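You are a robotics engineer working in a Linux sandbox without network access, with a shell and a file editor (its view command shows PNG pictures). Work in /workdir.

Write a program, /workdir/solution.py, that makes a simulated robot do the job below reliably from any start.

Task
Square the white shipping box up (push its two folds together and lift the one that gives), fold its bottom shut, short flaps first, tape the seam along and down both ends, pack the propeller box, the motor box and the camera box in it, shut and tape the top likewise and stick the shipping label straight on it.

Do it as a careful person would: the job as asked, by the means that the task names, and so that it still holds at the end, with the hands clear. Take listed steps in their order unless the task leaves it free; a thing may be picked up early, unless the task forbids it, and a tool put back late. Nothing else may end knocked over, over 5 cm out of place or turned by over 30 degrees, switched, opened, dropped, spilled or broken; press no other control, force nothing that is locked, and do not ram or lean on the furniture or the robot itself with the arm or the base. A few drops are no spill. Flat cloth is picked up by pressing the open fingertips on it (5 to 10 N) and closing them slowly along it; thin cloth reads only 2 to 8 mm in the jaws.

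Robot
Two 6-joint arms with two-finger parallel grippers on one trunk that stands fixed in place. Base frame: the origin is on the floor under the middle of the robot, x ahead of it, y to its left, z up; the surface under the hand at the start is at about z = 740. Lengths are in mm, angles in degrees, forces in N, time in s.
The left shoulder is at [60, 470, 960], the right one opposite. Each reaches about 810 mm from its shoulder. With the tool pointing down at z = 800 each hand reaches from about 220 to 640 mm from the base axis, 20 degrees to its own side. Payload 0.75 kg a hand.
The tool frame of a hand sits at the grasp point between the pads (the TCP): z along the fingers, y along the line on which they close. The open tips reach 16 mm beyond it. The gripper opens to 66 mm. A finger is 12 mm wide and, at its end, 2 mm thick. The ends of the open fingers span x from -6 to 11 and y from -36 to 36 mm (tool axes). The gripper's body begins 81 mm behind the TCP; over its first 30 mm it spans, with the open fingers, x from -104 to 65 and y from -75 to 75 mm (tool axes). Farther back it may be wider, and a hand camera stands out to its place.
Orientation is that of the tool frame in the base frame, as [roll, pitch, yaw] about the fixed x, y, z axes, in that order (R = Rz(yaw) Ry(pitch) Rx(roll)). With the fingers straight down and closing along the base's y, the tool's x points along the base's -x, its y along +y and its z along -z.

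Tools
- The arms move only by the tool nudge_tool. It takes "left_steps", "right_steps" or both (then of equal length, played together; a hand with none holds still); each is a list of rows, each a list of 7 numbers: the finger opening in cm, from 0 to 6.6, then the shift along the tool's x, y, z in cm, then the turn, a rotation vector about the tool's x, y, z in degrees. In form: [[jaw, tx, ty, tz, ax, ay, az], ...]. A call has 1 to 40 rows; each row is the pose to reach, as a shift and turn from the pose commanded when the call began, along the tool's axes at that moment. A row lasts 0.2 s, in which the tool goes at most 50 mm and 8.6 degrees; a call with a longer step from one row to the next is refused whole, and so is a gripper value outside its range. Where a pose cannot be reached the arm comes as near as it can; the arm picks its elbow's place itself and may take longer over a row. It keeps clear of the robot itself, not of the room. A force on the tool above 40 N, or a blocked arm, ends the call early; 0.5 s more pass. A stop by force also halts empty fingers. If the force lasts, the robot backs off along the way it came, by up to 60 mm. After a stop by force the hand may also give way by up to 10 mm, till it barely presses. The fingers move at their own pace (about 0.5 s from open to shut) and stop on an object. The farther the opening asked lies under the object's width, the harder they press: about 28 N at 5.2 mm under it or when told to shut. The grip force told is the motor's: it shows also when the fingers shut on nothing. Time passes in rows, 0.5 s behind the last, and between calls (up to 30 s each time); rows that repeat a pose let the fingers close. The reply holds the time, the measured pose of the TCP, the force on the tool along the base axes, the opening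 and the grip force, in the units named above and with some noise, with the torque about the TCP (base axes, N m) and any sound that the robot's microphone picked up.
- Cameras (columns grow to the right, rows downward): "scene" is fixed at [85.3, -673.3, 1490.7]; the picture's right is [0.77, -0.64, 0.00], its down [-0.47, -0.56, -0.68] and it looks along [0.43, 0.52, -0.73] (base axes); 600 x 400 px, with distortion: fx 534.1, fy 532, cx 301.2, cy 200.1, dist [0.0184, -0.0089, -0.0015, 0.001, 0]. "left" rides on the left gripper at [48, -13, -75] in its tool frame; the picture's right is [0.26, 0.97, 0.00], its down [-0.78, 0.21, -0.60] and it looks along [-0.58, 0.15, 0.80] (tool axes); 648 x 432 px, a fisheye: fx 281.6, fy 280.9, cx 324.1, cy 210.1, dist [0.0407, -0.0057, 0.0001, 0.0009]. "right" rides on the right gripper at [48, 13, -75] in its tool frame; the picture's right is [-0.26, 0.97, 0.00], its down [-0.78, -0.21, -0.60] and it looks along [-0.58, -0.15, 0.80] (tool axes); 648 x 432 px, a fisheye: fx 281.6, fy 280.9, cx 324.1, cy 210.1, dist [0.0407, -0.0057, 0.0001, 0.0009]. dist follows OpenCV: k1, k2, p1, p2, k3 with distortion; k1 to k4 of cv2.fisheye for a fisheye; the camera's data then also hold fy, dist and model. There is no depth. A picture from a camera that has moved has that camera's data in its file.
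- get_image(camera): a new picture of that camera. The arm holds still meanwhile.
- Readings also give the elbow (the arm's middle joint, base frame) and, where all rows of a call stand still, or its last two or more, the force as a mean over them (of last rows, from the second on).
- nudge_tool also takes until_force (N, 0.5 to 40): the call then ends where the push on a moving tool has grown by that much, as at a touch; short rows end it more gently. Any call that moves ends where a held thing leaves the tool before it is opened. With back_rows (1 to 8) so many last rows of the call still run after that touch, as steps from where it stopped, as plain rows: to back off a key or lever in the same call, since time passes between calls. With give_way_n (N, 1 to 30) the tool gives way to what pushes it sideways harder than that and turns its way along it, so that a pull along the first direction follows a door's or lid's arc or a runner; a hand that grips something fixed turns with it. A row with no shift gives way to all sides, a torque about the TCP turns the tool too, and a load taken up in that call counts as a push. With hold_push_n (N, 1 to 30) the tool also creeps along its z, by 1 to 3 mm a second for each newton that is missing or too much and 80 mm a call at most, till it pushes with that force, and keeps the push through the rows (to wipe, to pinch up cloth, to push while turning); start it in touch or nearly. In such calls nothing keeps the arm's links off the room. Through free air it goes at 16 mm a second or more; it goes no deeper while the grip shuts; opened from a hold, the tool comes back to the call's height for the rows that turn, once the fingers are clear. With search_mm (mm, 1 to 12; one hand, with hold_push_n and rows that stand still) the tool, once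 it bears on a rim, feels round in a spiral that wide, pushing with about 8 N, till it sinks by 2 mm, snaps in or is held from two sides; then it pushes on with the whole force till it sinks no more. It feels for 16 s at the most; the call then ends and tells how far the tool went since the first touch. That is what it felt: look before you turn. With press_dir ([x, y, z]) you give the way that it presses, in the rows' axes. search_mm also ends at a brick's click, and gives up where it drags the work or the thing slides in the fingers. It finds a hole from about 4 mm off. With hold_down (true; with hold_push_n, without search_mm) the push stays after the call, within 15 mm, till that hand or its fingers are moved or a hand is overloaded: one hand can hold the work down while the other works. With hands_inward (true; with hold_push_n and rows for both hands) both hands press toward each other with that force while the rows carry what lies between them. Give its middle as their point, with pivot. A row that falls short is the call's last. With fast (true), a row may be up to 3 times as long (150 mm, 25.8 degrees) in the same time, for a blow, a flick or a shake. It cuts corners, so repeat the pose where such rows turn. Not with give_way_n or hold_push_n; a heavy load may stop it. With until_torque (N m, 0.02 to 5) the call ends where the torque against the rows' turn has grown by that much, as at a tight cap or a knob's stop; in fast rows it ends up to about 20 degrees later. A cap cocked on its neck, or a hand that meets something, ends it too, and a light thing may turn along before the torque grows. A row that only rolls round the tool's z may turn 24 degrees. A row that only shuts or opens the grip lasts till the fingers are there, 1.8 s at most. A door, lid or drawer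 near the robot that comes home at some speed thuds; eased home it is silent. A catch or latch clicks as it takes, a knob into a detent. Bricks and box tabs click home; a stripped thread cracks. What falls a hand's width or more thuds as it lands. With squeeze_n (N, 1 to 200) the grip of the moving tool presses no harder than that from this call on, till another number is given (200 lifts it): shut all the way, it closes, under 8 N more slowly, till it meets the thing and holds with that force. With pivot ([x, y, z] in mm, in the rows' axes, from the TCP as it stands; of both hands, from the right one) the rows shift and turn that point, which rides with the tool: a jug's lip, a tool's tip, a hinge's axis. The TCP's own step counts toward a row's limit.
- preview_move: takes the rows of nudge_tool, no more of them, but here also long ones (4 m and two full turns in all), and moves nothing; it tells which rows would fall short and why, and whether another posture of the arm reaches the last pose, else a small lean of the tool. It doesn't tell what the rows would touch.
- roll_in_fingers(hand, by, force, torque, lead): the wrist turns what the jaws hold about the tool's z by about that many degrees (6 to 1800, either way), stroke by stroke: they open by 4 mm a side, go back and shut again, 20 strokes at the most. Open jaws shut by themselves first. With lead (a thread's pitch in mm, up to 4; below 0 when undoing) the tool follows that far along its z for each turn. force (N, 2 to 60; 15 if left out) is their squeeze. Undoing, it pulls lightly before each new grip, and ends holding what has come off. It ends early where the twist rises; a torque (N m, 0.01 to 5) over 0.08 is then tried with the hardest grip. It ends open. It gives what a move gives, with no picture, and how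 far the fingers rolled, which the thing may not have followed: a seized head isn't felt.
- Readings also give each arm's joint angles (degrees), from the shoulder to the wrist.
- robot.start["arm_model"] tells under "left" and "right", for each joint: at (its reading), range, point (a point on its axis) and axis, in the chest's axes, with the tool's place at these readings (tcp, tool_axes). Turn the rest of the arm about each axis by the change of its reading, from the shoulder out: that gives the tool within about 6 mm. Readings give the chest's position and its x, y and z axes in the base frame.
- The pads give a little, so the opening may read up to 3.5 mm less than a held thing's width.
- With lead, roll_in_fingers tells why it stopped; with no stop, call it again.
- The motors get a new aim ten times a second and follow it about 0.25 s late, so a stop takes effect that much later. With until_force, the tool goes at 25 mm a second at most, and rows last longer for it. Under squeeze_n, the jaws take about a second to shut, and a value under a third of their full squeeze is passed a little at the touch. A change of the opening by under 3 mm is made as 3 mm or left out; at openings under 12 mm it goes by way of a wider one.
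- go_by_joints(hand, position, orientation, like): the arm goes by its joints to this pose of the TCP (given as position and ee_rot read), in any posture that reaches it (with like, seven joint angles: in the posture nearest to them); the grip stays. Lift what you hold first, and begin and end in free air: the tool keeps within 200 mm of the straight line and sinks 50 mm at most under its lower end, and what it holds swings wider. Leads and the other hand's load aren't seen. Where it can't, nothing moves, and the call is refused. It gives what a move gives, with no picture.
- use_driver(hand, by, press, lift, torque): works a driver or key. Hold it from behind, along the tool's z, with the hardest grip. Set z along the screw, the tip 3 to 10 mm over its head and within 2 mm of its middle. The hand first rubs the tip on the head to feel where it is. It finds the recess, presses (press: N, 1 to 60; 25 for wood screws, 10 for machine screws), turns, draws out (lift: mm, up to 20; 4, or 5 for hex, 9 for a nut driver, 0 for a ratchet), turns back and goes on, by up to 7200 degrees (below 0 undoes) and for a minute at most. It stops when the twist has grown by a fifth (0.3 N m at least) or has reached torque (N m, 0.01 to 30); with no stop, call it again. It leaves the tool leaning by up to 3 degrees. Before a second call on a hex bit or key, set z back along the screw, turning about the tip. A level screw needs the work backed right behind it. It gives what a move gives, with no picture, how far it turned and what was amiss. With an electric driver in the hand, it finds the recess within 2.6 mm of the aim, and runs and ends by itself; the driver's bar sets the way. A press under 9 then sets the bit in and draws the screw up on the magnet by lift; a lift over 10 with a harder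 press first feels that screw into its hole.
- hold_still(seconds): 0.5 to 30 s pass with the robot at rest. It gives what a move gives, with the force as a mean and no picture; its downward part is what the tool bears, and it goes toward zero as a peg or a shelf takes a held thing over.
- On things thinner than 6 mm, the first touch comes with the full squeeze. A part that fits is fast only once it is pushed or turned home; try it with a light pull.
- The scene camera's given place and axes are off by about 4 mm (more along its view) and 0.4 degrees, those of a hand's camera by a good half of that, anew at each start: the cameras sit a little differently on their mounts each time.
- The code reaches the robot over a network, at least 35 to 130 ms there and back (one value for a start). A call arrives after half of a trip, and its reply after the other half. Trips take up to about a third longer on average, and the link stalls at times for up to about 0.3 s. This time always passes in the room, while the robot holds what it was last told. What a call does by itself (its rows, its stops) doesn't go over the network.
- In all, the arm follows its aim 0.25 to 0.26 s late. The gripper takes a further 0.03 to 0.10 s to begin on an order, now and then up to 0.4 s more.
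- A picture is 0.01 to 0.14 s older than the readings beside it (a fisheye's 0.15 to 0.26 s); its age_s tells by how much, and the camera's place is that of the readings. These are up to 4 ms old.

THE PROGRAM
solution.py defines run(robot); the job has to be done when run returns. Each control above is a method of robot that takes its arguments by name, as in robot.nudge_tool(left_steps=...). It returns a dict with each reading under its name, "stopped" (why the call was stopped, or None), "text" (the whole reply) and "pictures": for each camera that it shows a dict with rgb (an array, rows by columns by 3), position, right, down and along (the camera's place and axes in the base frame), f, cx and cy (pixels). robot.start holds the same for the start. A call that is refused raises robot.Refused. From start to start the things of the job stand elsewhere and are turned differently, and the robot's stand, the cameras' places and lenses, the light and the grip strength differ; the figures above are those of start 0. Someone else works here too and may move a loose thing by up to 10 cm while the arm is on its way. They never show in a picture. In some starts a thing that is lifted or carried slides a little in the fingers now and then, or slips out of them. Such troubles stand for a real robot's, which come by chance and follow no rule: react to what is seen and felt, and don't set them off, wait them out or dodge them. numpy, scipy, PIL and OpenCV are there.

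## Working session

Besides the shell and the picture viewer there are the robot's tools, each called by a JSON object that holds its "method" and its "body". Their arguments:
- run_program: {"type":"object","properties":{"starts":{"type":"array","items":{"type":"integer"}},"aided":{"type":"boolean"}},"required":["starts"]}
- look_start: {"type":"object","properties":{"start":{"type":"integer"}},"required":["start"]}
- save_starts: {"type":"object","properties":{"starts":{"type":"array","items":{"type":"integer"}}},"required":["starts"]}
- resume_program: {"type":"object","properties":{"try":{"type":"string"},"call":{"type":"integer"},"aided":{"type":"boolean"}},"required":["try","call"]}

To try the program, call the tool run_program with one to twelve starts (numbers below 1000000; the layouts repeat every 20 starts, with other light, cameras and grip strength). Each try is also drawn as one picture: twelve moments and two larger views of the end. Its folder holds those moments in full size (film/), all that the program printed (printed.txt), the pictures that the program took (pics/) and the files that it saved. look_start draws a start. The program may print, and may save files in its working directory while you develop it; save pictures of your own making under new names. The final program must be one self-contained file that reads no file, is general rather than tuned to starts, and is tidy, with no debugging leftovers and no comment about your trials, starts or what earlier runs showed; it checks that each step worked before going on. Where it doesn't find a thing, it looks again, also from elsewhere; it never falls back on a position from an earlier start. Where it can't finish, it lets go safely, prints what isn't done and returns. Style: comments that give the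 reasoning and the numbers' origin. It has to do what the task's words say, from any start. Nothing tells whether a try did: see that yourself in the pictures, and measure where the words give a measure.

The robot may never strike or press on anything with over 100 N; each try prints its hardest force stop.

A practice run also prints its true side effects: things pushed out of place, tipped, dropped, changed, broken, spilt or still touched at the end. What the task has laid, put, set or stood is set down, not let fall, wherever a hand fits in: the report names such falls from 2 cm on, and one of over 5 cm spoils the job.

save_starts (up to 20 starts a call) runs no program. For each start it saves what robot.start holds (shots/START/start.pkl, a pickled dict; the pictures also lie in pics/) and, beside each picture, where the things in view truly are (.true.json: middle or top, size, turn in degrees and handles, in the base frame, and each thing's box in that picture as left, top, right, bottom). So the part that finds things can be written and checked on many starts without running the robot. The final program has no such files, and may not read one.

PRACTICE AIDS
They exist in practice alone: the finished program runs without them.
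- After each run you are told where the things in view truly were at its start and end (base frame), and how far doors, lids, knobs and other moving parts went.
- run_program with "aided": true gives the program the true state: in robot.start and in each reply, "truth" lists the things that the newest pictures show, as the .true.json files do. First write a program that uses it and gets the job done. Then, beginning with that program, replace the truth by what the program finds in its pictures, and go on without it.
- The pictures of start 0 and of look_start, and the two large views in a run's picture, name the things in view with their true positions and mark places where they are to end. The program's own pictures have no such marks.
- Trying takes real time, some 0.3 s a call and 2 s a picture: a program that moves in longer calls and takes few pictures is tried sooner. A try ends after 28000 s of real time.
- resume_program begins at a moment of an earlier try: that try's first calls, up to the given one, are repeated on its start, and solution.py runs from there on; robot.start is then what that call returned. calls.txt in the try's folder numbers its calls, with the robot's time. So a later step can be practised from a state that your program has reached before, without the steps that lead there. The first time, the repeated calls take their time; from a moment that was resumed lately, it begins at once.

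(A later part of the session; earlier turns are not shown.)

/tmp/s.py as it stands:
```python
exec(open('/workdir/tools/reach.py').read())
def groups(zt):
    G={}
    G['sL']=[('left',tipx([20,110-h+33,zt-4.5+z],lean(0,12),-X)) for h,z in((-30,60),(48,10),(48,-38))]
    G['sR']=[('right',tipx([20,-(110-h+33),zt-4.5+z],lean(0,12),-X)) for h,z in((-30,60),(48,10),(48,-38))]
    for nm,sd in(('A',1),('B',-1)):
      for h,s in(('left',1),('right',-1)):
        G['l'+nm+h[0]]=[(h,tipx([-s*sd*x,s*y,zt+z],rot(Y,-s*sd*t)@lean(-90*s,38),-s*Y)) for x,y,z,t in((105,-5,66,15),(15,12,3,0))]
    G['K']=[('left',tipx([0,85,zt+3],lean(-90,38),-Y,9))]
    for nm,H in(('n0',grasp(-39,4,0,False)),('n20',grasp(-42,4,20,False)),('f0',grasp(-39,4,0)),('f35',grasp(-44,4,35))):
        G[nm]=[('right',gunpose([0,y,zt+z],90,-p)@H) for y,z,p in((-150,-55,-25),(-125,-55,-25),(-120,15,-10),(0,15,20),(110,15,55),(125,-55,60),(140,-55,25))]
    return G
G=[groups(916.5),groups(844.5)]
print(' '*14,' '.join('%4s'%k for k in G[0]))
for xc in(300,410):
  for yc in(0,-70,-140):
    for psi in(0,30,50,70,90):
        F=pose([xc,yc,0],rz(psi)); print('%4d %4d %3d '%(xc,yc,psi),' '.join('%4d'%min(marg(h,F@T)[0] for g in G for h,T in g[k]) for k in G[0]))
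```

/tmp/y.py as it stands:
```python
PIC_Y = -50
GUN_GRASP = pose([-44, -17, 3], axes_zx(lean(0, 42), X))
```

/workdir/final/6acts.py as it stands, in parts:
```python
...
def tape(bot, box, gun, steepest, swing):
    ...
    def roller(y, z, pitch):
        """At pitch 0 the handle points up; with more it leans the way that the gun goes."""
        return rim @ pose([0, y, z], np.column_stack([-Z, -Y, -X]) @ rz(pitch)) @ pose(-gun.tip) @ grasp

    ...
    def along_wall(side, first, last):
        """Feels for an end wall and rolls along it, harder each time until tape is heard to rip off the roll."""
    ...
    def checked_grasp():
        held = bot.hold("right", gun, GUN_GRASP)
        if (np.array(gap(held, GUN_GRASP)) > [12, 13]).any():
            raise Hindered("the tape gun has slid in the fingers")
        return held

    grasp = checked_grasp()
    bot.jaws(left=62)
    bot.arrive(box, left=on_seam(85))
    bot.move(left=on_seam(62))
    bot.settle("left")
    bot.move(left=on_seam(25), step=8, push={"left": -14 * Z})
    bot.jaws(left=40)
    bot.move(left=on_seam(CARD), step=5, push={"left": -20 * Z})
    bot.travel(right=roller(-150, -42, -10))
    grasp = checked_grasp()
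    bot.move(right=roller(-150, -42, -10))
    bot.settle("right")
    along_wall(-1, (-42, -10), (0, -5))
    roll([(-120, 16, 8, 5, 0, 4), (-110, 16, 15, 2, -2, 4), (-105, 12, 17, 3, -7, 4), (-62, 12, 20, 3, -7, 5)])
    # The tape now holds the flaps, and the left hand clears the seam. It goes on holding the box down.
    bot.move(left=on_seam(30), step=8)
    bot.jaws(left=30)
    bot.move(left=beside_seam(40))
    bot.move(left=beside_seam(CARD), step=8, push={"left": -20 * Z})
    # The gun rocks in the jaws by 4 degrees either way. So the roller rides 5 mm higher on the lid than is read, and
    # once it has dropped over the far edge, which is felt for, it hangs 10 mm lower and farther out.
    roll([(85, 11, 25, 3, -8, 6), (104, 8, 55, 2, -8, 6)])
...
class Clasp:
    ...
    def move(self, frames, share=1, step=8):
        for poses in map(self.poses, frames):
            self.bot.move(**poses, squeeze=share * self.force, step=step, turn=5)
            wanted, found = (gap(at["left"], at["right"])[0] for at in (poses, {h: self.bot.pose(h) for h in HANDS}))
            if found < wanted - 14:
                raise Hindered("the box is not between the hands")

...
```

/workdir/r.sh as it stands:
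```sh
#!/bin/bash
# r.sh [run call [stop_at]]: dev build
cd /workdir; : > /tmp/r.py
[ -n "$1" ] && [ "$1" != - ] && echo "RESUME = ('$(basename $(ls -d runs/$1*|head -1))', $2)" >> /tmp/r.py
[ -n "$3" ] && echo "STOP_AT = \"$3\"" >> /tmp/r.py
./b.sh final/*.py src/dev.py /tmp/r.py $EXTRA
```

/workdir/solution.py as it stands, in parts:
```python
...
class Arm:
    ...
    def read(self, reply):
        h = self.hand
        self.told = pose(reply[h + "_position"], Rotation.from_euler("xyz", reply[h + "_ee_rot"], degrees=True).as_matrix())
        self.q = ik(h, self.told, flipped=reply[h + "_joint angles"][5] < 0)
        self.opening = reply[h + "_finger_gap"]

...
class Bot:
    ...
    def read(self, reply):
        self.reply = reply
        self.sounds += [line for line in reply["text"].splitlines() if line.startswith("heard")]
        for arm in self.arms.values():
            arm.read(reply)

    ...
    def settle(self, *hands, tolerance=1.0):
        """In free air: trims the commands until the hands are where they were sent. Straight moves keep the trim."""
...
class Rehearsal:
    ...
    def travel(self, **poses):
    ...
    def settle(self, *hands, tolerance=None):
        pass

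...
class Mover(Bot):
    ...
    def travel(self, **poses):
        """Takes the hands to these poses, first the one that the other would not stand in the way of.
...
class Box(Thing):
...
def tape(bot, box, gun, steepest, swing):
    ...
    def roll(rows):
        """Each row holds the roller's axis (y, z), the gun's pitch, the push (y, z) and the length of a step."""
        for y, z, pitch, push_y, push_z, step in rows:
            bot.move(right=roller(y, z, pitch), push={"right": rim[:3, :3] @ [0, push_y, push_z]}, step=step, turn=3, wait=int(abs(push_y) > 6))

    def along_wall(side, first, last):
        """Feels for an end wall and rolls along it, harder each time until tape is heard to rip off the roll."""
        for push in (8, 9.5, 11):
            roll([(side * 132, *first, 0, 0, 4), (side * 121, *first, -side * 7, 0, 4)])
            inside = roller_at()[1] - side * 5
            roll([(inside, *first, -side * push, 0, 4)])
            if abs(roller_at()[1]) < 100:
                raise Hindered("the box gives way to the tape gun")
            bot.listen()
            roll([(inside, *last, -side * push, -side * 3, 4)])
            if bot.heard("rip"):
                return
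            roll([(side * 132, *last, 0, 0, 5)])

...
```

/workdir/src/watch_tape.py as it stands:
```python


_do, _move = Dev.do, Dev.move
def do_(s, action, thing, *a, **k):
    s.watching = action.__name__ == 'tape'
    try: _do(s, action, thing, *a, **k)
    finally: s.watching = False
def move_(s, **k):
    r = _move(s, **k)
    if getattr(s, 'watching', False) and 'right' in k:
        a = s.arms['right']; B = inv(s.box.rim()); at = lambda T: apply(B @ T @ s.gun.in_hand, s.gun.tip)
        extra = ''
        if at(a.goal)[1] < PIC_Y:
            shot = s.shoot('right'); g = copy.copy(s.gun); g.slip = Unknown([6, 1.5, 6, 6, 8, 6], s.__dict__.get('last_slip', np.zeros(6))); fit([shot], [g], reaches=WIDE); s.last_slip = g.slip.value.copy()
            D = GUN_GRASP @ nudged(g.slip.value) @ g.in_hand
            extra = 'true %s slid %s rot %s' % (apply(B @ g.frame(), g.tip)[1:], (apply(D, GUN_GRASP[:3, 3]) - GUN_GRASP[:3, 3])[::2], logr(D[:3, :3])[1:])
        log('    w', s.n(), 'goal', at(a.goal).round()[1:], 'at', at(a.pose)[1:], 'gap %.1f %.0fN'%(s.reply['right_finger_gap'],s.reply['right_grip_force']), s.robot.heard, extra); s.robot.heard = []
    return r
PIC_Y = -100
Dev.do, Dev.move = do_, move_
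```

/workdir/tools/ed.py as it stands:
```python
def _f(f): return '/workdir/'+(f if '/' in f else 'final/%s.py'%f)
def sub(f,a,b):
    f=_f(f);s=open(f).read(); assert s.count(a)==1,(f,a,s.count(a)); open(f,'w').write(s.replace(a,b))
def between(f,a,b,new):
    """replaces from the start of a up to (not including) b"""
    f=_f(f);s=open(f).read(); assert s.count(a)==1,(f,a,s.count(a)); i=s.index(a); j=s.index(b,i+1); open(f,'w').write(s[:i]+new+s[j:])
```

```bash
cd /workdir; cat runs/150_start44/out.txt | cut -c1-220
```

```text
STEP 290 tape the bottom t=0 cpu=0
  290 pick tape g room 39 ()
  308 tape shippi room 22 (66, 0)
    w 326 goal [-150.  -42.] at [-148.5  -44.4] gap 21.8 22N [] true [-154.4  -47.1] slid [-1.1 -0.9] rot [0.7 2. ]
    w 329 goal [-132.  -42.] at [-133.1  -42.5] gap 21.8 22N [] true [-139.3  -45.4] slid [-0.9 -0.9] rot [0.7 2.2]
    w 331 goal [-121.  -42.] at [-119.   -42.5] gap 22.0 22N [] true [-131.3  -47.4] slid [-0.8 -0.8] rot [0.8 4.2]
    w 333 goal [-114.  -42.] at [-111.8  -43.2] gap 22.6 22N ['332:rip'] true [-130.2  -50.1] slid [-0.6 -0.9] rot [0.7 6.1]
    w 335 goal [-114.    0.] at [-105.8    9.1] gap 23.2 22N [] true [-128.7    2.9] slid [-0.5 -0.9] rot [0.8 7.3]
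    w 337 goal [-132.    0.] at [-133.     0.3] gap 21.8 22N [] true [-141.2   -4.7] slid [ 1.2 -1.3] rot [0.8 2.8]
    w 339 goal [-132.  -42.] at [-133.   -41.6] gap 21.8 22N [] true [-140.8  -47.2] slid [ 1.2 -1.3] rot [0.8 2.8]
    w 341 goal [-121.  -42.] at [-118.3  -42.1] gap 22.0 22N [] true [-131.4  -49.6] slid [ 1.4 -1.2] rot [0.8 4.5]
    w 343 goal [-113.  -42.] at [-107.1  -41.7] gap 23.2 22N [] true [-130.6  -52.4] slid [ 2.  -1.5] rot [0.9 7.8]
    w 345 goal [-113.    0.] at [-106.6    5.6] gap 23.2 22N ['344:rip, rip'] true [-131.   -3.] slid [ 1.9 -1.4] rot [0.7 7.9]
    w 347 goal [-120.   16.] at [-109.5   18. ] gap 22.0 22N [] true [-122.    12.9] slid [ 3.1 -1.5] rot [0.8 3.8]
    w 349 goal [-110.   16.] at [-112.3   15.5] gap 21.8 22N [] true [-123.3   11.8] slid [ 3.2 -1.4] rot [0.7 3.2]
    w 351 goal [-105.   12.] at [-111.7   10.2] gap 22.0 22N ['350:rip'] true [-126.9    7.4] slid [ 3.6 -1.6] rot [0.5 4.5]
    w 353 goal [-62.  12.] at [-60.2  13.7] gap 24.1 22N [] true [-95.7  16.6] slid [ 4.6 -1.1] rot [-1.8 10.9]
    w 357 goal [85. 11.] at [89.1 13.1] gap 23.8 22N ['355:rip', '357:rip, rip, rip, rip'] 
    w 358 goal [104.   8.] at [109.9   4.7] gap 23.0 22N [] 
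    w 359 goal [108.   8.] at [109.8   4.8] gap 22.9 22N ['359:rip'] 
    w 360 goal [112.   8.] at [112.3   5.1] gap 22.9 22N [] 
    w 361 goal [116.   8.] at [118.2   5.1] gap 22.8 22N [] 
    w 362 goal [120.   8.] at [120.8   5.2] gap 22.8 22N ['362:rip'] 
    w 363 goal [124.   8.] at [125.    5.6] gap 22.8 22N [] 
    w 364 goal [128.   8.] at [128.6   5.8] gap 22.8 22N [] 
    w 365 goal [132.   8.] at [136.2  -2.4] gap 21.8 22N [] 
    w 366 goal [132.  -2.] at [133.9  -3. ] gap 21.8 23N [] 
    w 367 goal [121.  -2.] at [120.4  -3.7] gap 23.5 22N ['367:rip'] 
    w 368 goal [115.  -2.] at [118.4  -2.9] gap 23.8 22N [] 
    w 369 goal [115. -48.] at [117.9 -53.6] gap 23.9 22N ['369:rip'] 
    w 370 goal [132. -48.] at [133.2 -49.4] gap 23.9 22N [] 
    w 371 goal [130. -20.] at [131.3 -20.5] gap 23.9 22N [] 
    w 372 goal [134.  30.] at [135.5  31.4] gap 23.8 22N [] 
    w 373 goal [134. 110.] at [134.8 110.5] gap 23.0 22N ['373:snap'] 
  374 put tape g room 38 ()
   375 hold tape gun  [ 250.5    8.7 1166.5] -36.5 met 0.80 | off [ 4.5 -2.3  1.5] yaw -38.0 tilt 89 moved [-6.5  0.  -5.5] [ 0.  -2.4  0. ]
   390 look on flaps [370.3 -65.2  59.5  87.4] fl [90. 90. 90. 89.] met 0.67 | off [-0.5  3.4 -0.5] yaw -31.0 tilt 90 BB=90 BW=93 FB=90 LB=92 LW=87 RB=90 RW=87
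    tape ############... ###########.... ##################################### facing 0.67 -0.47
STEP 400 turn the box over t=696 cpu=6
END 400 t=696 cpu=6
```

```bash
cd /workdir; cp -r final final_bak18; python3 - <<'EOF'
exec(open('/workdir/tools/ed.py').read())
sub('6acts', '''            roll([(inside, *last, -side * push, -side * 3, 4)])
''', '''            for z, pitch in np.linspace(first, last, 4)[1:]:
                roll([(inside, z, pitch, -side * push, -side * 3, 4), (inside, z + side * 4, pitch, -side * push, side * 3, 4)])
''')
EOF
echo "PIC_Y = -50" > /tmp/y.py
EXTRA="src/watch_tape.py /tmp/y.py" ./r.sh 145_start44 290 "turn the box over"; sed -i 's/^MAX_H *= *7/MAX_H = 1/' solution.py
```

```text
built 2588
```

{"method": "resume_program", "body": {"try": "145_start44", "call": 290, "aided": true}}

```text
start 44: the program ran to its end; ended at 661 s after 120 calls; force stops 0; side effects: parcel back bottom is still touched; parcel gun is still touched; picture: runs/151_start44/film.png
truly, at the start (base frame, mm): white shipping box middle [436.0, -221.0, 742.0], turned -79.0 degrees; propeller box middle [444.0, -9.0, 755.0], turned -91.0 degrees; white shipping box inside top [392.0, -229.0, 818.0], turned -79.0 degrees; motor box middle [323.0, -36.0, 760.0], turned -28.0 degrees; camera box middle [382.0, 144.0, 757.0], turned -2.0 degrees; shipping label middle [527.0, 34.0, 815.0], turned -80.0 degrees; white shipping box back bottom flap middle [376.0, -384.0, 751.0], turned to 0.0 degrees (shut 90.0, open 0.0); white shipping box back wall middle [464.0, -368.0, 751.0], turned to 178.0 degrees (shut 90.0, open 0.0); white shipping box right bottom flap middle [387.0, -418.0, 744.0], turned to -0.0 degrees (shut 90.0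, open 0.0); label feeder middle [553.0, 38.0, 777.0], turned -80.0 degrees; white shipping box front bottom flap middle [349.0, -237.0, 742.0], turned to 0.0 degrees (shut 90.0, open 0.0); white shipping box right wall middle [470.0, -403.0, 744.0], turned to 2.0 degrees (shut 90.0, open 0.0); white shipping box left bottom flap middle [346.0, -202.0, 748.0], turned to 0.0 degrees (shut 90.0, open 0.0); white shipping box left wall middle [430.0, -186.0, 748.0], turned to 2.0 degrees (shut 90.0, open 0.0); white shipping box back top flap middle [551.0, -352.0, 751.0], turned to 0.0 degrees (shut 90.0, open 0.0); white shipping box right top flap middle [554.0, -387.0, 744.0], turned to -0.0 degrees (shut 90.0, open 0.0)
truly, at the end (base frame, mm): white shipping box middle [263.0, 4.0, 866.0], turned -91.0 degrees; propeller box middle [341.0, 281.0, 755.0], turned 0.0 degrees; white shipping box inside top [340.0, 3.0, 911.0], turned -91.0 degrees; motor box middle [472.0, 280.0, 760.0], turned 0.0 degrees; camera box middle [382.0, 144.0, 757.0], turned -2.0 degrees; shipping label middle [527.0, 34.0, 815.0], turned -80.0 degrees; white shipping box back bottom flap middle [378.0, 0.0, 917.0], turned to 90.6 degrees (shut 90.0, open 0.0); white shipping box back wall middle [416.0, 0.0, 866.0], turned to 91.1 degrees (shut 90.0, open 0.0); blue tape gun middle [210.0, 31.0, 1019.0], turned -40.0 degrees; white shipping box left bottom flap middle [340.0, 76.0, 911.0], turned to 93.0 degrees (shut 90.0, open 0.0); white shipping box right bottom flap middle [339.0, -72.0, 909.0], turned to 96.7 degrees (shut 90.0, open 0.0); white shipping box front bottom flap middle [234.0, 5.0, 941.0], turned to -50.0 degrees (shut 90.0, open 0.0); white shipping box left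 wall middle [341.0, 114.0, 866.0], turned to 88.9 degrees (shut 90.0, open 0.0); white shipping box right wall middle [338.0, -110.0, 866.0], turned to 88.9 degrees (shut 90.0, open 0.0); white shipping box back top flap middle [419.0, 0.0, 778.0], turned to -4.4 degrees (shut 90.0, open 0.0); white shipping box left top flap middle [341.0, 114.0, 781.0], turned to 0.0 degrees (shut 90.0, open 0.0)
truly, parts that move: white shipping box back bottom flap turns from 90 (shut) to 0 (open) degrees: 0 at the start, 0 to 90.6 on the way, 90.6 at the end; white shipping box back wall turns from 90 (shut) to 0 (open) degrees: 178 at the start, 91 to 178 on the way, 91.1 at the end; white shipping box right bottom flap turns from 90 (shut) to 0 (open) degrees: -0 at the start, -0 to 96.7 on the way, 96.7 at the end; white shipping box front bottom flap turns from 90 (shut) to 0 (open) degrees: 0 at the start, -50 to 90.4 on the way, -50 at the end; white shipping box right wall turns from 90 (shut) to 0 (open) degrees: 2 at the start, 2 to 89 on the way, 88.9 at the end; white shipping box left bottom flap turns from 90 (shut) to 0 (open) degrees: 0 at the start, 0 to 93.3 on the way, 93 at the end; white shipping box left wall turns from 90 (shut) to 0 (open) degrees: 2 at the start, 2 to 89 on the way, 88.9 at the end; white shipping box back top flap turns from 90 (shut) to 0 (open) degrees: 0 at the start, -9.3 to 1 on the way, -4.4 at the end
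While trying to tape the bottom: the box gives way to the tape gun.
```

```bash
cd /workdir; cat runs/151_start44/out.txt | cut -c1-220
```

```text
STEP 290 tape the bottom t=0 cpu=0
  290 pick tape g room 39 ()
  311 tape shippi room 22 (66, 0)
    w 324 goal [-150.  -42.] at [-148.7  -42.8] gap 21.8 22N [] true [-154.2  -45.3] slid [ 0.2 -0.5] rot [2.1 1.9]
    w 327 goal [-132.  -42.] at [-131.7  -43.6] gap 21.8 22N [] true [-137.5  -46.3] slid [ 0.3 -0.5] rot [2.2 2. ]
    w 329 goal [-121.  -42.] at [-118.2  -44. ] gap 22.1 22N [] true [-130.2  -48.6] slid [ 0.2 -0.1] rot [2.1 4. ]
    w 331 goal [-113.  -42.] at [-109.8  -45. ] gap 22.8 22N [] true [-129.8  -52.2] slid [ 0.6 -0.4] rot [2.  6.5]
    w 333 goal [-113.  -28.] at [-107.9  -26.3] gap 23.0 21N [] true [-130.2  -33.6] slid [ 0.7 -0.4] rot [1.6 7.2]
    w 335 goal [-113.  -32.] at [-108.   -36.7] gap 23.0 22N [] true [-130.5  -44.2] slid [ 0.8 -0.4] rot [1.6 7.3]
    w 337 goal [-113.  -14.] at [-107.2  -11.8] gap 23.2 22N [] true [-131.  -19.] slid [ 0.9 -0.6] rot [1.3 7.7]
    w 339 goal [-113.  -18.] at [-107.1  -21.3] gap 23.2 22N [] true [-131.   -28.7] slid [ 1.  -0.7] rot [1.2 7.8]
    w 341 goal [-113.   -0.] at [-107.     2.8] gap 23.2 22N [] true [-131.3   -3.8] slid [ 1.  -0.7] rot [1.1 7.8]
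    w 343 goal [-113.   -4.] at [-106.7   -9.2] gap 23.2 22N [] true [-130.9  -16. ] slid [ 1.1 -0.8] rot [1.  7.8]
    w 345 goal [-132.    0.] at [-132.5   -2.4] gap 21.8 21N [] true [-140.8   -7.7] slid [ 2.7 -1. ] rot [1.1 2.9]
    w 347 goal [-132.  -42.] at [-134.6  -43.8] gap 21.8 22N [] true [-142.1  -49.5] slid [ 2.6 -0.9] rot [1.  2.7]
    w 349 goal [-121.  -42.] at [-118.4  -44.1] gap 22.1 22N [] true [-131.1  -51.2] slid [ 2.5 -0.6] rot [0.8 4.4]
    w 351 goal [-113.  -42.] at [-108.2  -45.1] gap 23.0 22N [] true [-130.  -55.] slid [ 2.8 -0.5] rot [0.4 7.2]
    w 353 goal [-113.  -28.] at [-105.1  -26.5] gap 23.3 22N [] true [-130.7  -37. ] slid [ 3.1 -0.7] rot [-0.3  8.4]
    w 355 goal [-113.  -32.] at [-105.1  -36.5] gap 23.3 22N [] true [-130.9  -47. ] slid [ 3.1 -0.7] rot [-0.3  8.5]
    w 357 goal [-113.  -14.] at [-104.3  -10. ] gap 23.4 22N [] true [-131.4  -20.1] slid [ 3.3 -1. ] rot [-0.9  8.8]
    w 359 goal [-113.  -18.] at [-104.   -21.7] gap 23.4 22N [] true [-131.3  -31.8] slid [ 3.3 -1.1] rot [-1.2  8.8]
    w 361 goal [-113.    0.] at [-102.9    3.5] gap 23.4 22N [] true [-131.    -5.6] slid [ 3. -1.] rot [-2.3  8.9]
    w 363 goal [-113.   -4.] at [-103.3   -9. ] gap 23.4 22N [] true [-131.7  -18.2] slid [ 3.2 -1.3] rot [-2.6  9. ]
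    w 365 goal [-132.    0.] at [-132.    -1.1] gap 21.8 22N [] true [-139.9   -8.2] slid [ 4.9 -1. ] rot [-2.3  2.7]
    w 367 goal [-132.  -42.] at [-133.5  -43.2] gap 21.8 22N [] true [-140.6  -50.9] slid [ 4.9 -0.9] rot [-2.4  2.8]
    w 369 goal [-121.  -42.] at [-117.6  -43.1] gap 22.1 22N [] true [-130.6  -52.3] slid [ 4.8 -0.4] rot [-2.6  4.6]
    w 371 goal [-113.  -42.] at [-102.4  -43. ] gap 23.5 22N [] true [-130.4  -56.8] slid [ 5.5 -0.4] rot [-3.9  9.3]
    w 373 goal [-113.  -28.] at [-100.   -25.3] gap 23.8 22N [] true [-132.2  -38.7] slid [ 5.9 -0.9] rot [-5.9 10.4]
    w 375 goal [-113.  -32.] at [-100.   -34.9] gap 23.8 22N [] true [-132.3  -48.2] slid [ 6. -1.] rot [-5.9 10.4]
    w 377 goal [-113.  -14.] at [-99.2 -11.3] gap 23.8 22N [] true [-132.6  -24.1] slid [ 6.1 -1.2] rot [-6.2 10.6]
    w 379 goal [-113.  -18.] at [-99.2 -23.5] gap 23.8 22N [] true [-132.5  -36. ] slid [ 6.1 -1.1] rot [-6.3 10.6]
    w 381 goal [-113.   -0.] at [-98.9   2.9] gap 23.8 22N [] true [-132.9   -8.7] slid [ 6.1 -0.9] rot [-6.3 10.7]
    w 383 goal [-113.   -4.] at [-98.9  -5.9] gap 23.8 22N [] true [-133.1  -17.6] slid [ 6.2 -0.9] rot [-6.3 10.9]
    w 385 goal [-132.    0.] at [-132.1   -0.7] gap 21.8 22N [] true [-141.6  -10.7] slid [ 8.  -0.9] rot [-5.   3.5]
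    w 387 goal [-120.   16.] at [-115.   16.] gap 21.8 22N [] true [-126.8    8.3] slid [ 8.  -0.8] rot [-4.9  3.6]
    w 389 goal [-110.   16.] at [-112.6   15.3] gap 21.8 22N [] true [-125.     9.4] slid [ 7.9 -0.6] rot [-4.8  3.5]
    w 391 goal [-105.   12.] at [-110.2   14.1] gap 21.8 22N [] true [-125.7    9.2] slid [ 8.1 -0.7] rot [-4.9  4.4]
    w 393 goal [-62.  12.] at [-72.6   6.7] gap 24.7 22N [] true [-116.8   15.4] slid [8.5 0.9] rot [-9.  13.4]
    w 397 goal [85. 11.] at [81.5  2.4] gap 23.5 22N [] 
    w 398 goal [104.   8.] at [102.7   3.7] gap 23.0 22N [] 
    w 399 goal [108.   8.] at [102.7   3.8] gap 23.0 22N [] 
    w 400 goal [112.   8.] at [107.4   5.2] gap 22.9 22N [] 
    w 401 goal [116.   8.] at [109.6   5.4] gap 22.9 22N [] 
    w 402 goal [120.   8.] at [112.4   6.1] gap 22.9 22N [] 
    w 403 goal [124.   8.] at [116.6   6.1] gap 23.0 22N [] 
    w 404 goal [128.   8.] at [118.9   6.6] gap 23.0 21N [] 
    w 405 goal [132.   8.] at [123.8   6.8] gap 23.0 22N [] 
    w 406 goal [136.   8.] at [126.3   6.4] gap 23.0 22N [] 
    w 407 goal [140.   8.] at [129.7   6.8] gap 23.2 22N [] 
    w 408 goal [132.  -2.] at [131.5  10.4] gap 22.8 22N [] 
    w 409 goal [121.  -2.] at [110.5   9.4] gap 21.8 22N [] 
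    w 410 goal [105.  -2.] at [90.1  3.8] gap 21.8 22N [] 
PRINT While trying to tape the bottom: the box gives way to the tape gun.
END 410 t=661 cpu=4
```

```bash
cd /workdir; cp final_bak18/6acts.py final/6acts.py; python3 - <<'EOF'
exec(open('/workdir/tools/ed.py').read())
sub('6acts', '''    bot.travel(right=roller(-150, -42, -10))
    grasp = checked_grasp()
    bot.move(right=roller(-150, -42, -10))
    bot.settle("right")
    along_wall(-1, (-42, -10), (0, -5))
''', '''    bot.travel(right=roller(-150, -32, -35))
    grasp = checked_grasp()
    bot.move(right=roller(-150, -32, -35))
    bot.settle("right")
    along_wall(-1, (-32, -35), (10, -35))
''')
EOF
echo "PIC_Y = -50" > /tmp/y.py
EXTRA="src/watch_tape.py /tmp/y.py" ./r.sh 145_start44 290 "turn the box over"; sed -i 's/^MAX_H *= *7/MAX_H = 1/' solution.py
```

```text
built 2587
```

{"method": "resume_program", "body": {"try": "145_start44", "call": 290, "aided": true}}

```text
start 44: the program ran to its end; ended at 646 s after 80 calls; force stops 0; side effects: parcel back bottom is still touched; parcel gun is still touched; picture: runs/152_start44/film.png
truly, at the start (base frame, mm): white shipping box middle [436.0, -221.0, 742.0], turned -79.0 degrees; propeller box middle [444.0, -9.0, 755.0], turned -91.0 degrees; white shipping box inside top [392.0, -229.0, 818.0], turned -79.0 degrees; motor box middle [323.0, -36.0, 760.0], turned -28.0 degrees; camera box middle [382.0, 144.0, 757.0], turned -2.0 degrees; shipping label middle [527.0, 34.0, 815.0], turned -80.0 degrees; white shipping box back bottom flap middle [376.0, -384.0, 751.0], turned to 0.0 degrees (shut 90.0, open 0.0); white shipping box back wall middle [464.0, -368.0, 751.0], turned to 178.0 degrees (shut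 90.0, open 0.0); white shipping box right bottom flap middle [387.0, -418.0, 744.0], turned to -0.0 degrees (shut 90.0, open 0.0); label feeder middle [553.0, 38.0, 777.0], turned -80.0 degrees; white shipping box front bottom flap middle [349.0, -237.0, 742.0], turned to 0.0 degrees (shut 90.0, open 0.0); white shipping box right wall middle [470.0, -403.0, 744.0], turned to 2.0 degrees (shut 90.0, open 0.0); white shipping box left bottom flap middle [346.0, -202.0, 748.0], turned to 0.0 degrees (shut 90.0, open 0.0); white shipping box left wall middle [430.0, -186.0, 748.0], turned to 2.0 degrees (shut 90.0, open 0.0); white shipping box back top flap middle [551.0, -352.0, 751.0], turned to 0.0 degrees (shut 90.0, open 0.0); white shipping box right top flap middle [554.0, -387.0, 744.0], turned to -0.0 degrees (shut 90.0, open 0.0)
truly, at the end (base frame, mm): white shipping box middle [343.0, -136.0, 866.0], turned -30.0 degrees; propeller box middle [341.0, 281.0, 755.0], turned 0.0 degrees; white shipping box inside top [382.0, -70.0, 911.0], turned -30.0 degrees; motor box middle [472.0, 280.0, 760.0], turned 0.0 degrees; camera box middle [382.0, 144.0, 757.0], turned -2.0 degrees; shipping label middle [527.0, 34.0, 815.0], turned -80.0 degrees; white shipping box back bottom flap middle [396.0, -33.0, 917.0], turned to 90.2 degrees (shut 90.0, open 0.0); white shipping box back wall middle [416.0, 0.0, 866.0], turned to 87.6 degrees (shut 90.0, open 0.0); blue tape gun middle [198.0, 28.0, 1000.0], turned -47.0 degrees; white shipping box left bottom flap middle [317.0, -30.0, 912.0], turned to 91.6 degrees (shut 90.0, open 0.0); white shipping box front bottom flap middle [363.0, -103.0, 917.0], turned to 90.1 degrees (shut 90.0, open 0.0); white shipping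 box right bottom flap middle [442.0, -107.0, 913.0], turned to 90.0 degrees (shut 90.0, open 0.0); white shipping box left wall middle [283.0, -12.0, 866.0], turned to 92.4 degrees (shut 90.0, open 0.0); white shipping box back top flap middle [415.0, -1.0, 778.0], turned to 0.4 degrees (shut 90.0, open 0.0); white shipping box right wall middle [476.0, -125.0, 866.0], turned to 92.4 degrees (shut 90.0, open 0.0); white shipping box left top flap middle [283.0, -12.0, 781.0], turned to 0.0 degrees (shut 90.0, open 0.0)
truly, parts that move: white shipping box back bottom flap turns from 90 (shut) to 0 (open) degrees: 0 at the start, 0 to 90.3 on the way, 90.2 at the end; white shipping box back wall turns from 90 (shut) to 0 (open) degrees: 178 at the start, 87.6 to 178 on the way, 87.6 at the end; white shipping box right bottom flap turns from 90 (shut) to 0 (open) degrees: -0 at the start, -0 to 90.3 on the way, 90 at the end; white shipping box front bottom flap turns from 90 (shut) to 0 (open) degrees: 0 at the start, 0 to 90.4 on the way, 90.1 at the end; white shipping box right wall turns from 90 (shut) to 0 (open) degrees: 2 at the start, 2 to 92.4 on the way, 92.4 at the end; white shipping box left bottom flap turns from 90 (shut) to 0 (open) degrees: 0 at the start, 0 to 91.7 on the way, 91.6 at the end; white shipping box left wall turns from 90 (shut) to 0 (open) degrees: 2 at the start, 2 to 92.4 on the way, 92.4 at the end; white shipping box back top flap turns from 90 (shut) to 0 (open) degrees: 0 at the start, -1.1 to 1 on the way, 0.4 at the end
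While trying to tape the bottom: the box gives way to the tape gun.
```

```bash
cd /workdir; cat runs/152_start44/out.txt | cut -c1-220
```

```text
STEP 290 tape the bottom t=0 cpu=0
  290 pick tape g room 39 ()
  303 tape shippi room 22 (66, 0)
    w 318 goal [-150.  -32.] at [-149.1  -32. ] gap 21.8 22N [] true [-152.9  -36.3] slid [-1.1 -0.3] rot [1.  1.8]
    w 320 goal [-132.  -32.] at [-131.3  -34.6] gap 21.8 23N [] true [-135.3  -39. ] slid [-1.  -0.4] rot [1.  1.8]
    w 322 goal [-121.  -32.] at [-121.   -34.5] gap 22.1 22N ['321:rip'] true [-131.   -44.4] slid [-0.9 -0.2] rot [1.1 4.3]
    w 324 goal [-116.  -32.] at [-114.1  -33.8] gap 23.0 22N [] true [-131.   -50.2] slid [-0.4 -0.3] rot [1.  7.3]
    w 326 goal [-116.   10.] at [-113.7   12. ] gap 23.2 21N [] true [-131.2   -5.2] slid [-0.1 -0.7] rot [0.9 7.5]
    w 328 goal [-132.   10.] at [-131.3    7.9] gap 21.8 22N [] true [-137.2   -0.9] slid [ 0.9 -0.4] rot [0.9 3. ]
    w 330 goal [-132.  -32.] at [-133.3  -33.8] gap 21.8 22N [] true [-138.8  -41.8] slid [ 0.6 -0.1] rot [0.9 2.8]
    w 332 goal [-121.  -32.] at [-121.2  -35. ] gap 22.2 22N [] true [-130.7  -46.7] slid [ 0.9 -0.2] rot [0.9 4.4]
    w 334 goal [-116.  -32.] at [-111.9  -35.4] gap 23.6 22N [] true [-130.8  -55.8] slid [ 1.5 -0.3] rot [0.5 8.3]
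    w 336 goal [-116.   10.] at [-110.1   13. ] gap 23.8 22N ['335:rip'] true [-132.   -10.5] slid [ 1.9 -0.7] rot [-0.7  9.7]
    w 338 goal [-120.   16.] at [-111.    15.3] gap 22.2 22N [] true [-127.1    9.8] slid [ 3.7 -1. ] rot [-1.   4.8]
    w 340 goal [-110.   16.] at [-113.8   12.6] gap 21.8 22N [] true [-126.6    8.8] slid [ 3.9 -0.8] rot [-0.4  3.5]
    w 342 goal [-105.   12.] at [-110.6   10. ] gap 22.1 22N ['341:rip'] true [-126.     7.3] slid [ 3.8 -0.5] rot [-0.4  4.3]
    w 344 goal [-62.  12.] at [-67.    9.1] gap 25.1 22N [] true [-110.4   17.7] slid [4.4 0.3] rot [-5.9 13.1]
    w 348 goal [85. 11.] at [90.5  9.9] gap 24.6 22N ['348:snap'] 
    w 349 goal [104.   8.] at [109.8   0.4] gap 23.6 22N [] 
    w 350 goal [108.   8.] at [109.8   1.3] gap 23.4 22N [] 
    w 351 goal [112.   8.] at [111.3   3.1] gap 23.2 22N [] 
    w 352 goal [116.   8.] at [115.5   2.9] gap 23.2 22N [] 
    w 353 goal [120.   8.] at [119.7   3.1] gap 23.2 22N [] 
    w 354 goal [124.   8.] at [124.3   2.7] gap 23.2 22N [] 
    w 355 goal [128.   8.] at [129.3   2.9] gap 23.2 22N [] 
    w 356 goal [132.   8.] at [134.7   2.9] gap 23.2 22N [] 
    w 357 goal [136.   8.] at [142.   -5.2] gap 22.4 22N [] 
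    w 358 goal [132.  -2.] at [133.9  -6.1] gap 22.4 22N [] 
    w 359 goal [121.  -2.] at [118.9  -6.5] gap 23.8 22N [] 
    w 360 goal [114.  -2.] at [111.   -5.6] gap 24.8 22N [] 
    w 361 goal [114. -48.] at [110.7 -55.7] gap 24.8 22N [] 
    w 362 goal [132. -48.] at [133.8 -50.3] gap 24.8 22N [] 
    w 363 goal [132.  -2.] at [133.3  -6.1] gap 24.8 21N [] 
    w 364 goal [121.  -2.] at [111.4  -4.8] gap 24.8 22N [] 
    w 365 goal [106.  -2.] at [101.2  -6.5] gap 25.3 22N [] 
    w 366 goal [106. -48.] at [100.8 -55.6] gap 25.4 22N [] 
    w 367 goal [132. -48.] at [134.8 -50.1] gap 25.4 22N [] 
    w 368 goal [132.  -2.] at [133.8  -5. ] gap 25.4 22N [] 
    w 369 goal [121.  -2.] at [110.7  -3.9] gap 25.4 22N [] 
    w 370 goal [106.  -2.] at [98.1 -6.6] gap 25.6 22N [] 
PRINT While trying to tape the bottom: the box gives way to the tape gun.
END 370 t=646 cpu=3
```

```bash
cd /workdir; ls runs/151_start44/pics | head -40; ls runs/150_start44/pics | sed -n 1,40p | tr '\n' ' '; cat tools/mont.py | head -30
```

```text
334_right.json
334_right.png
339_right.json
339_right.png
346_right.json
346_right.png
353_right.json
353_right.png
356_right.json
356_right.png
357_right.json
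357_right.png
360_left.json
360_left.png
361_scene.json
361_scene.png
367_right.json
367_right.png
369_right.json
369_right.png
372_right.json
372_right.png
374_right.json
374_right.png
376_right.json
376_right.png
378_right.json
378_right.png
380_right.json
380_right.png
383_right.json
383_right.png
385_right.json
385_right.png
387_right.json
387_right.png
389_right.json
389_right.png
391_right.json
391_right.png
334_right.json 334_right.png 339_right.json 339_right.png 346_right.json 346_right.png 350_right.json 350_right.png 353_right.json 353_right.png 354_right.json 354_right.png 357_left.json 357_left.png 358_scene.json 358_scene.png 369_right.json 369_right.png 371_right.json 371_right.png 374_right.json 374_right.png 376_right.json 376_right.png 378_right.json 378_right.png 381_right.json 381_right.png 383_right.json 383_right.png 385_right.json 385_right.png 387_right.json 387_right.png 389_right.json 389_right.png 391_right.json 391_right.png 393_right.json 393_right.png import sys
from PIL import Image, ImageDraw
# usage: mont.py out cols scale file[:x0,y0,x1,y1][@r] ...
out,cols,sc=sys.argv[1],int(sys.argv[2]),float(sys.argv[3])
ims=[]
for a in sys.argv[4:]:
    rot=a.endswith('@r');a=a[:-2] if rot else a
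    f,_,c=a.partition(':');im=Image.open(f).convert('RGB')
    if c: im=im.crop(tuple(map(int,c.split(','))))
    if rot: im=im.rotate(180)
    im=im.resize((int(im.width*sc),int(im.height*sc)),Image.LANCZOS)
    ImageDraw.Draw(im).text((3,3),f.split('/')[-1],fill=(255,255,0));ims.append(im)
w=max(i.width for i in ims);h=max(i.height for i in ims)
W=Image.new('RGB',(w*cols,h*((len(ims)+cols-1)//cols)))
for k,i in enumerate(ims): W.paste(i,((k%cols)*w,(k//cols)*h))
W.save(out)
```

```bash
cd /workdir; rm -f v/m.png; python3 tools/mont.py v/m.png 2 1 runs/151_start44/pics/376_right.png runs/150_start44/pics/378_right.png; grep -n "def move" -A48 final/2bot.py | head -120
```

```text
159:    def move(self, step=25, turn=6, push=None, squeeze=0, wait=1, **poses):
160-        """Moves the hands on straight lines through one pose each, or through lists of as many poses."""
161-        rows = subdivide({h: self.arms[h].goal for h in poses}, as_lists(poses), step, turn)
162-        self.follow({h: [self.arms[h].joints_at(T) for T in rows[h]] for h in rows}, push, squeeze, wait)
163-
164-    def settle(self, *hands, tolerance=1.0):
165-        """In free air: trims the commands until the hands are where they were sent. Straight moves keep the trim."""
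166-        for _ in range(5):
167-            commands = {}
168-            for h in hands:
169-                arm = self.arms[h]
170-                far, turned = gap(arm.pose, arm.goal)
171-                if far > tolerance or turned > 0.7 * tolerance:
172-                    q = arm.joints_at(arm.goal)
173-                    short = q - arm.q
174-                    arm.trim = np.clip(arm.trim + np.where(short * arm.way > 0, 0.9, 0.4) * short * (np.abs(short) > 0.03), -2, 2)
175-                    commands[h] = [arm.command(q, arm.q, arm.push)]
176-            if not commands:
177-                return
178-            if self.send(commands, wait=0):
179-                raise Hindered("a hand met something")
180-
181-    def jaws(self, **openings):
182-        """Sets the openings that the jaws take with the next move."""
183-        for h, opening in openings.items():
184-            self.arms[h].jaw = opening
185-
186-    def grip(self, **openings):
187-        """Opens or shuts the jaws with the hands still. Card that gives way can stop the call; then it is repeated."""
188-        self.jaws(**openings)
189-        still = {h: [self.arms[h].cmd] for h in openings if openings[h] != self.arms[h].jaw_sent}
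190-        if still and self.send(still, wait=2):
191-            self.send({h: [self.arms[h].cmd] for h in still}, wait=2)
```

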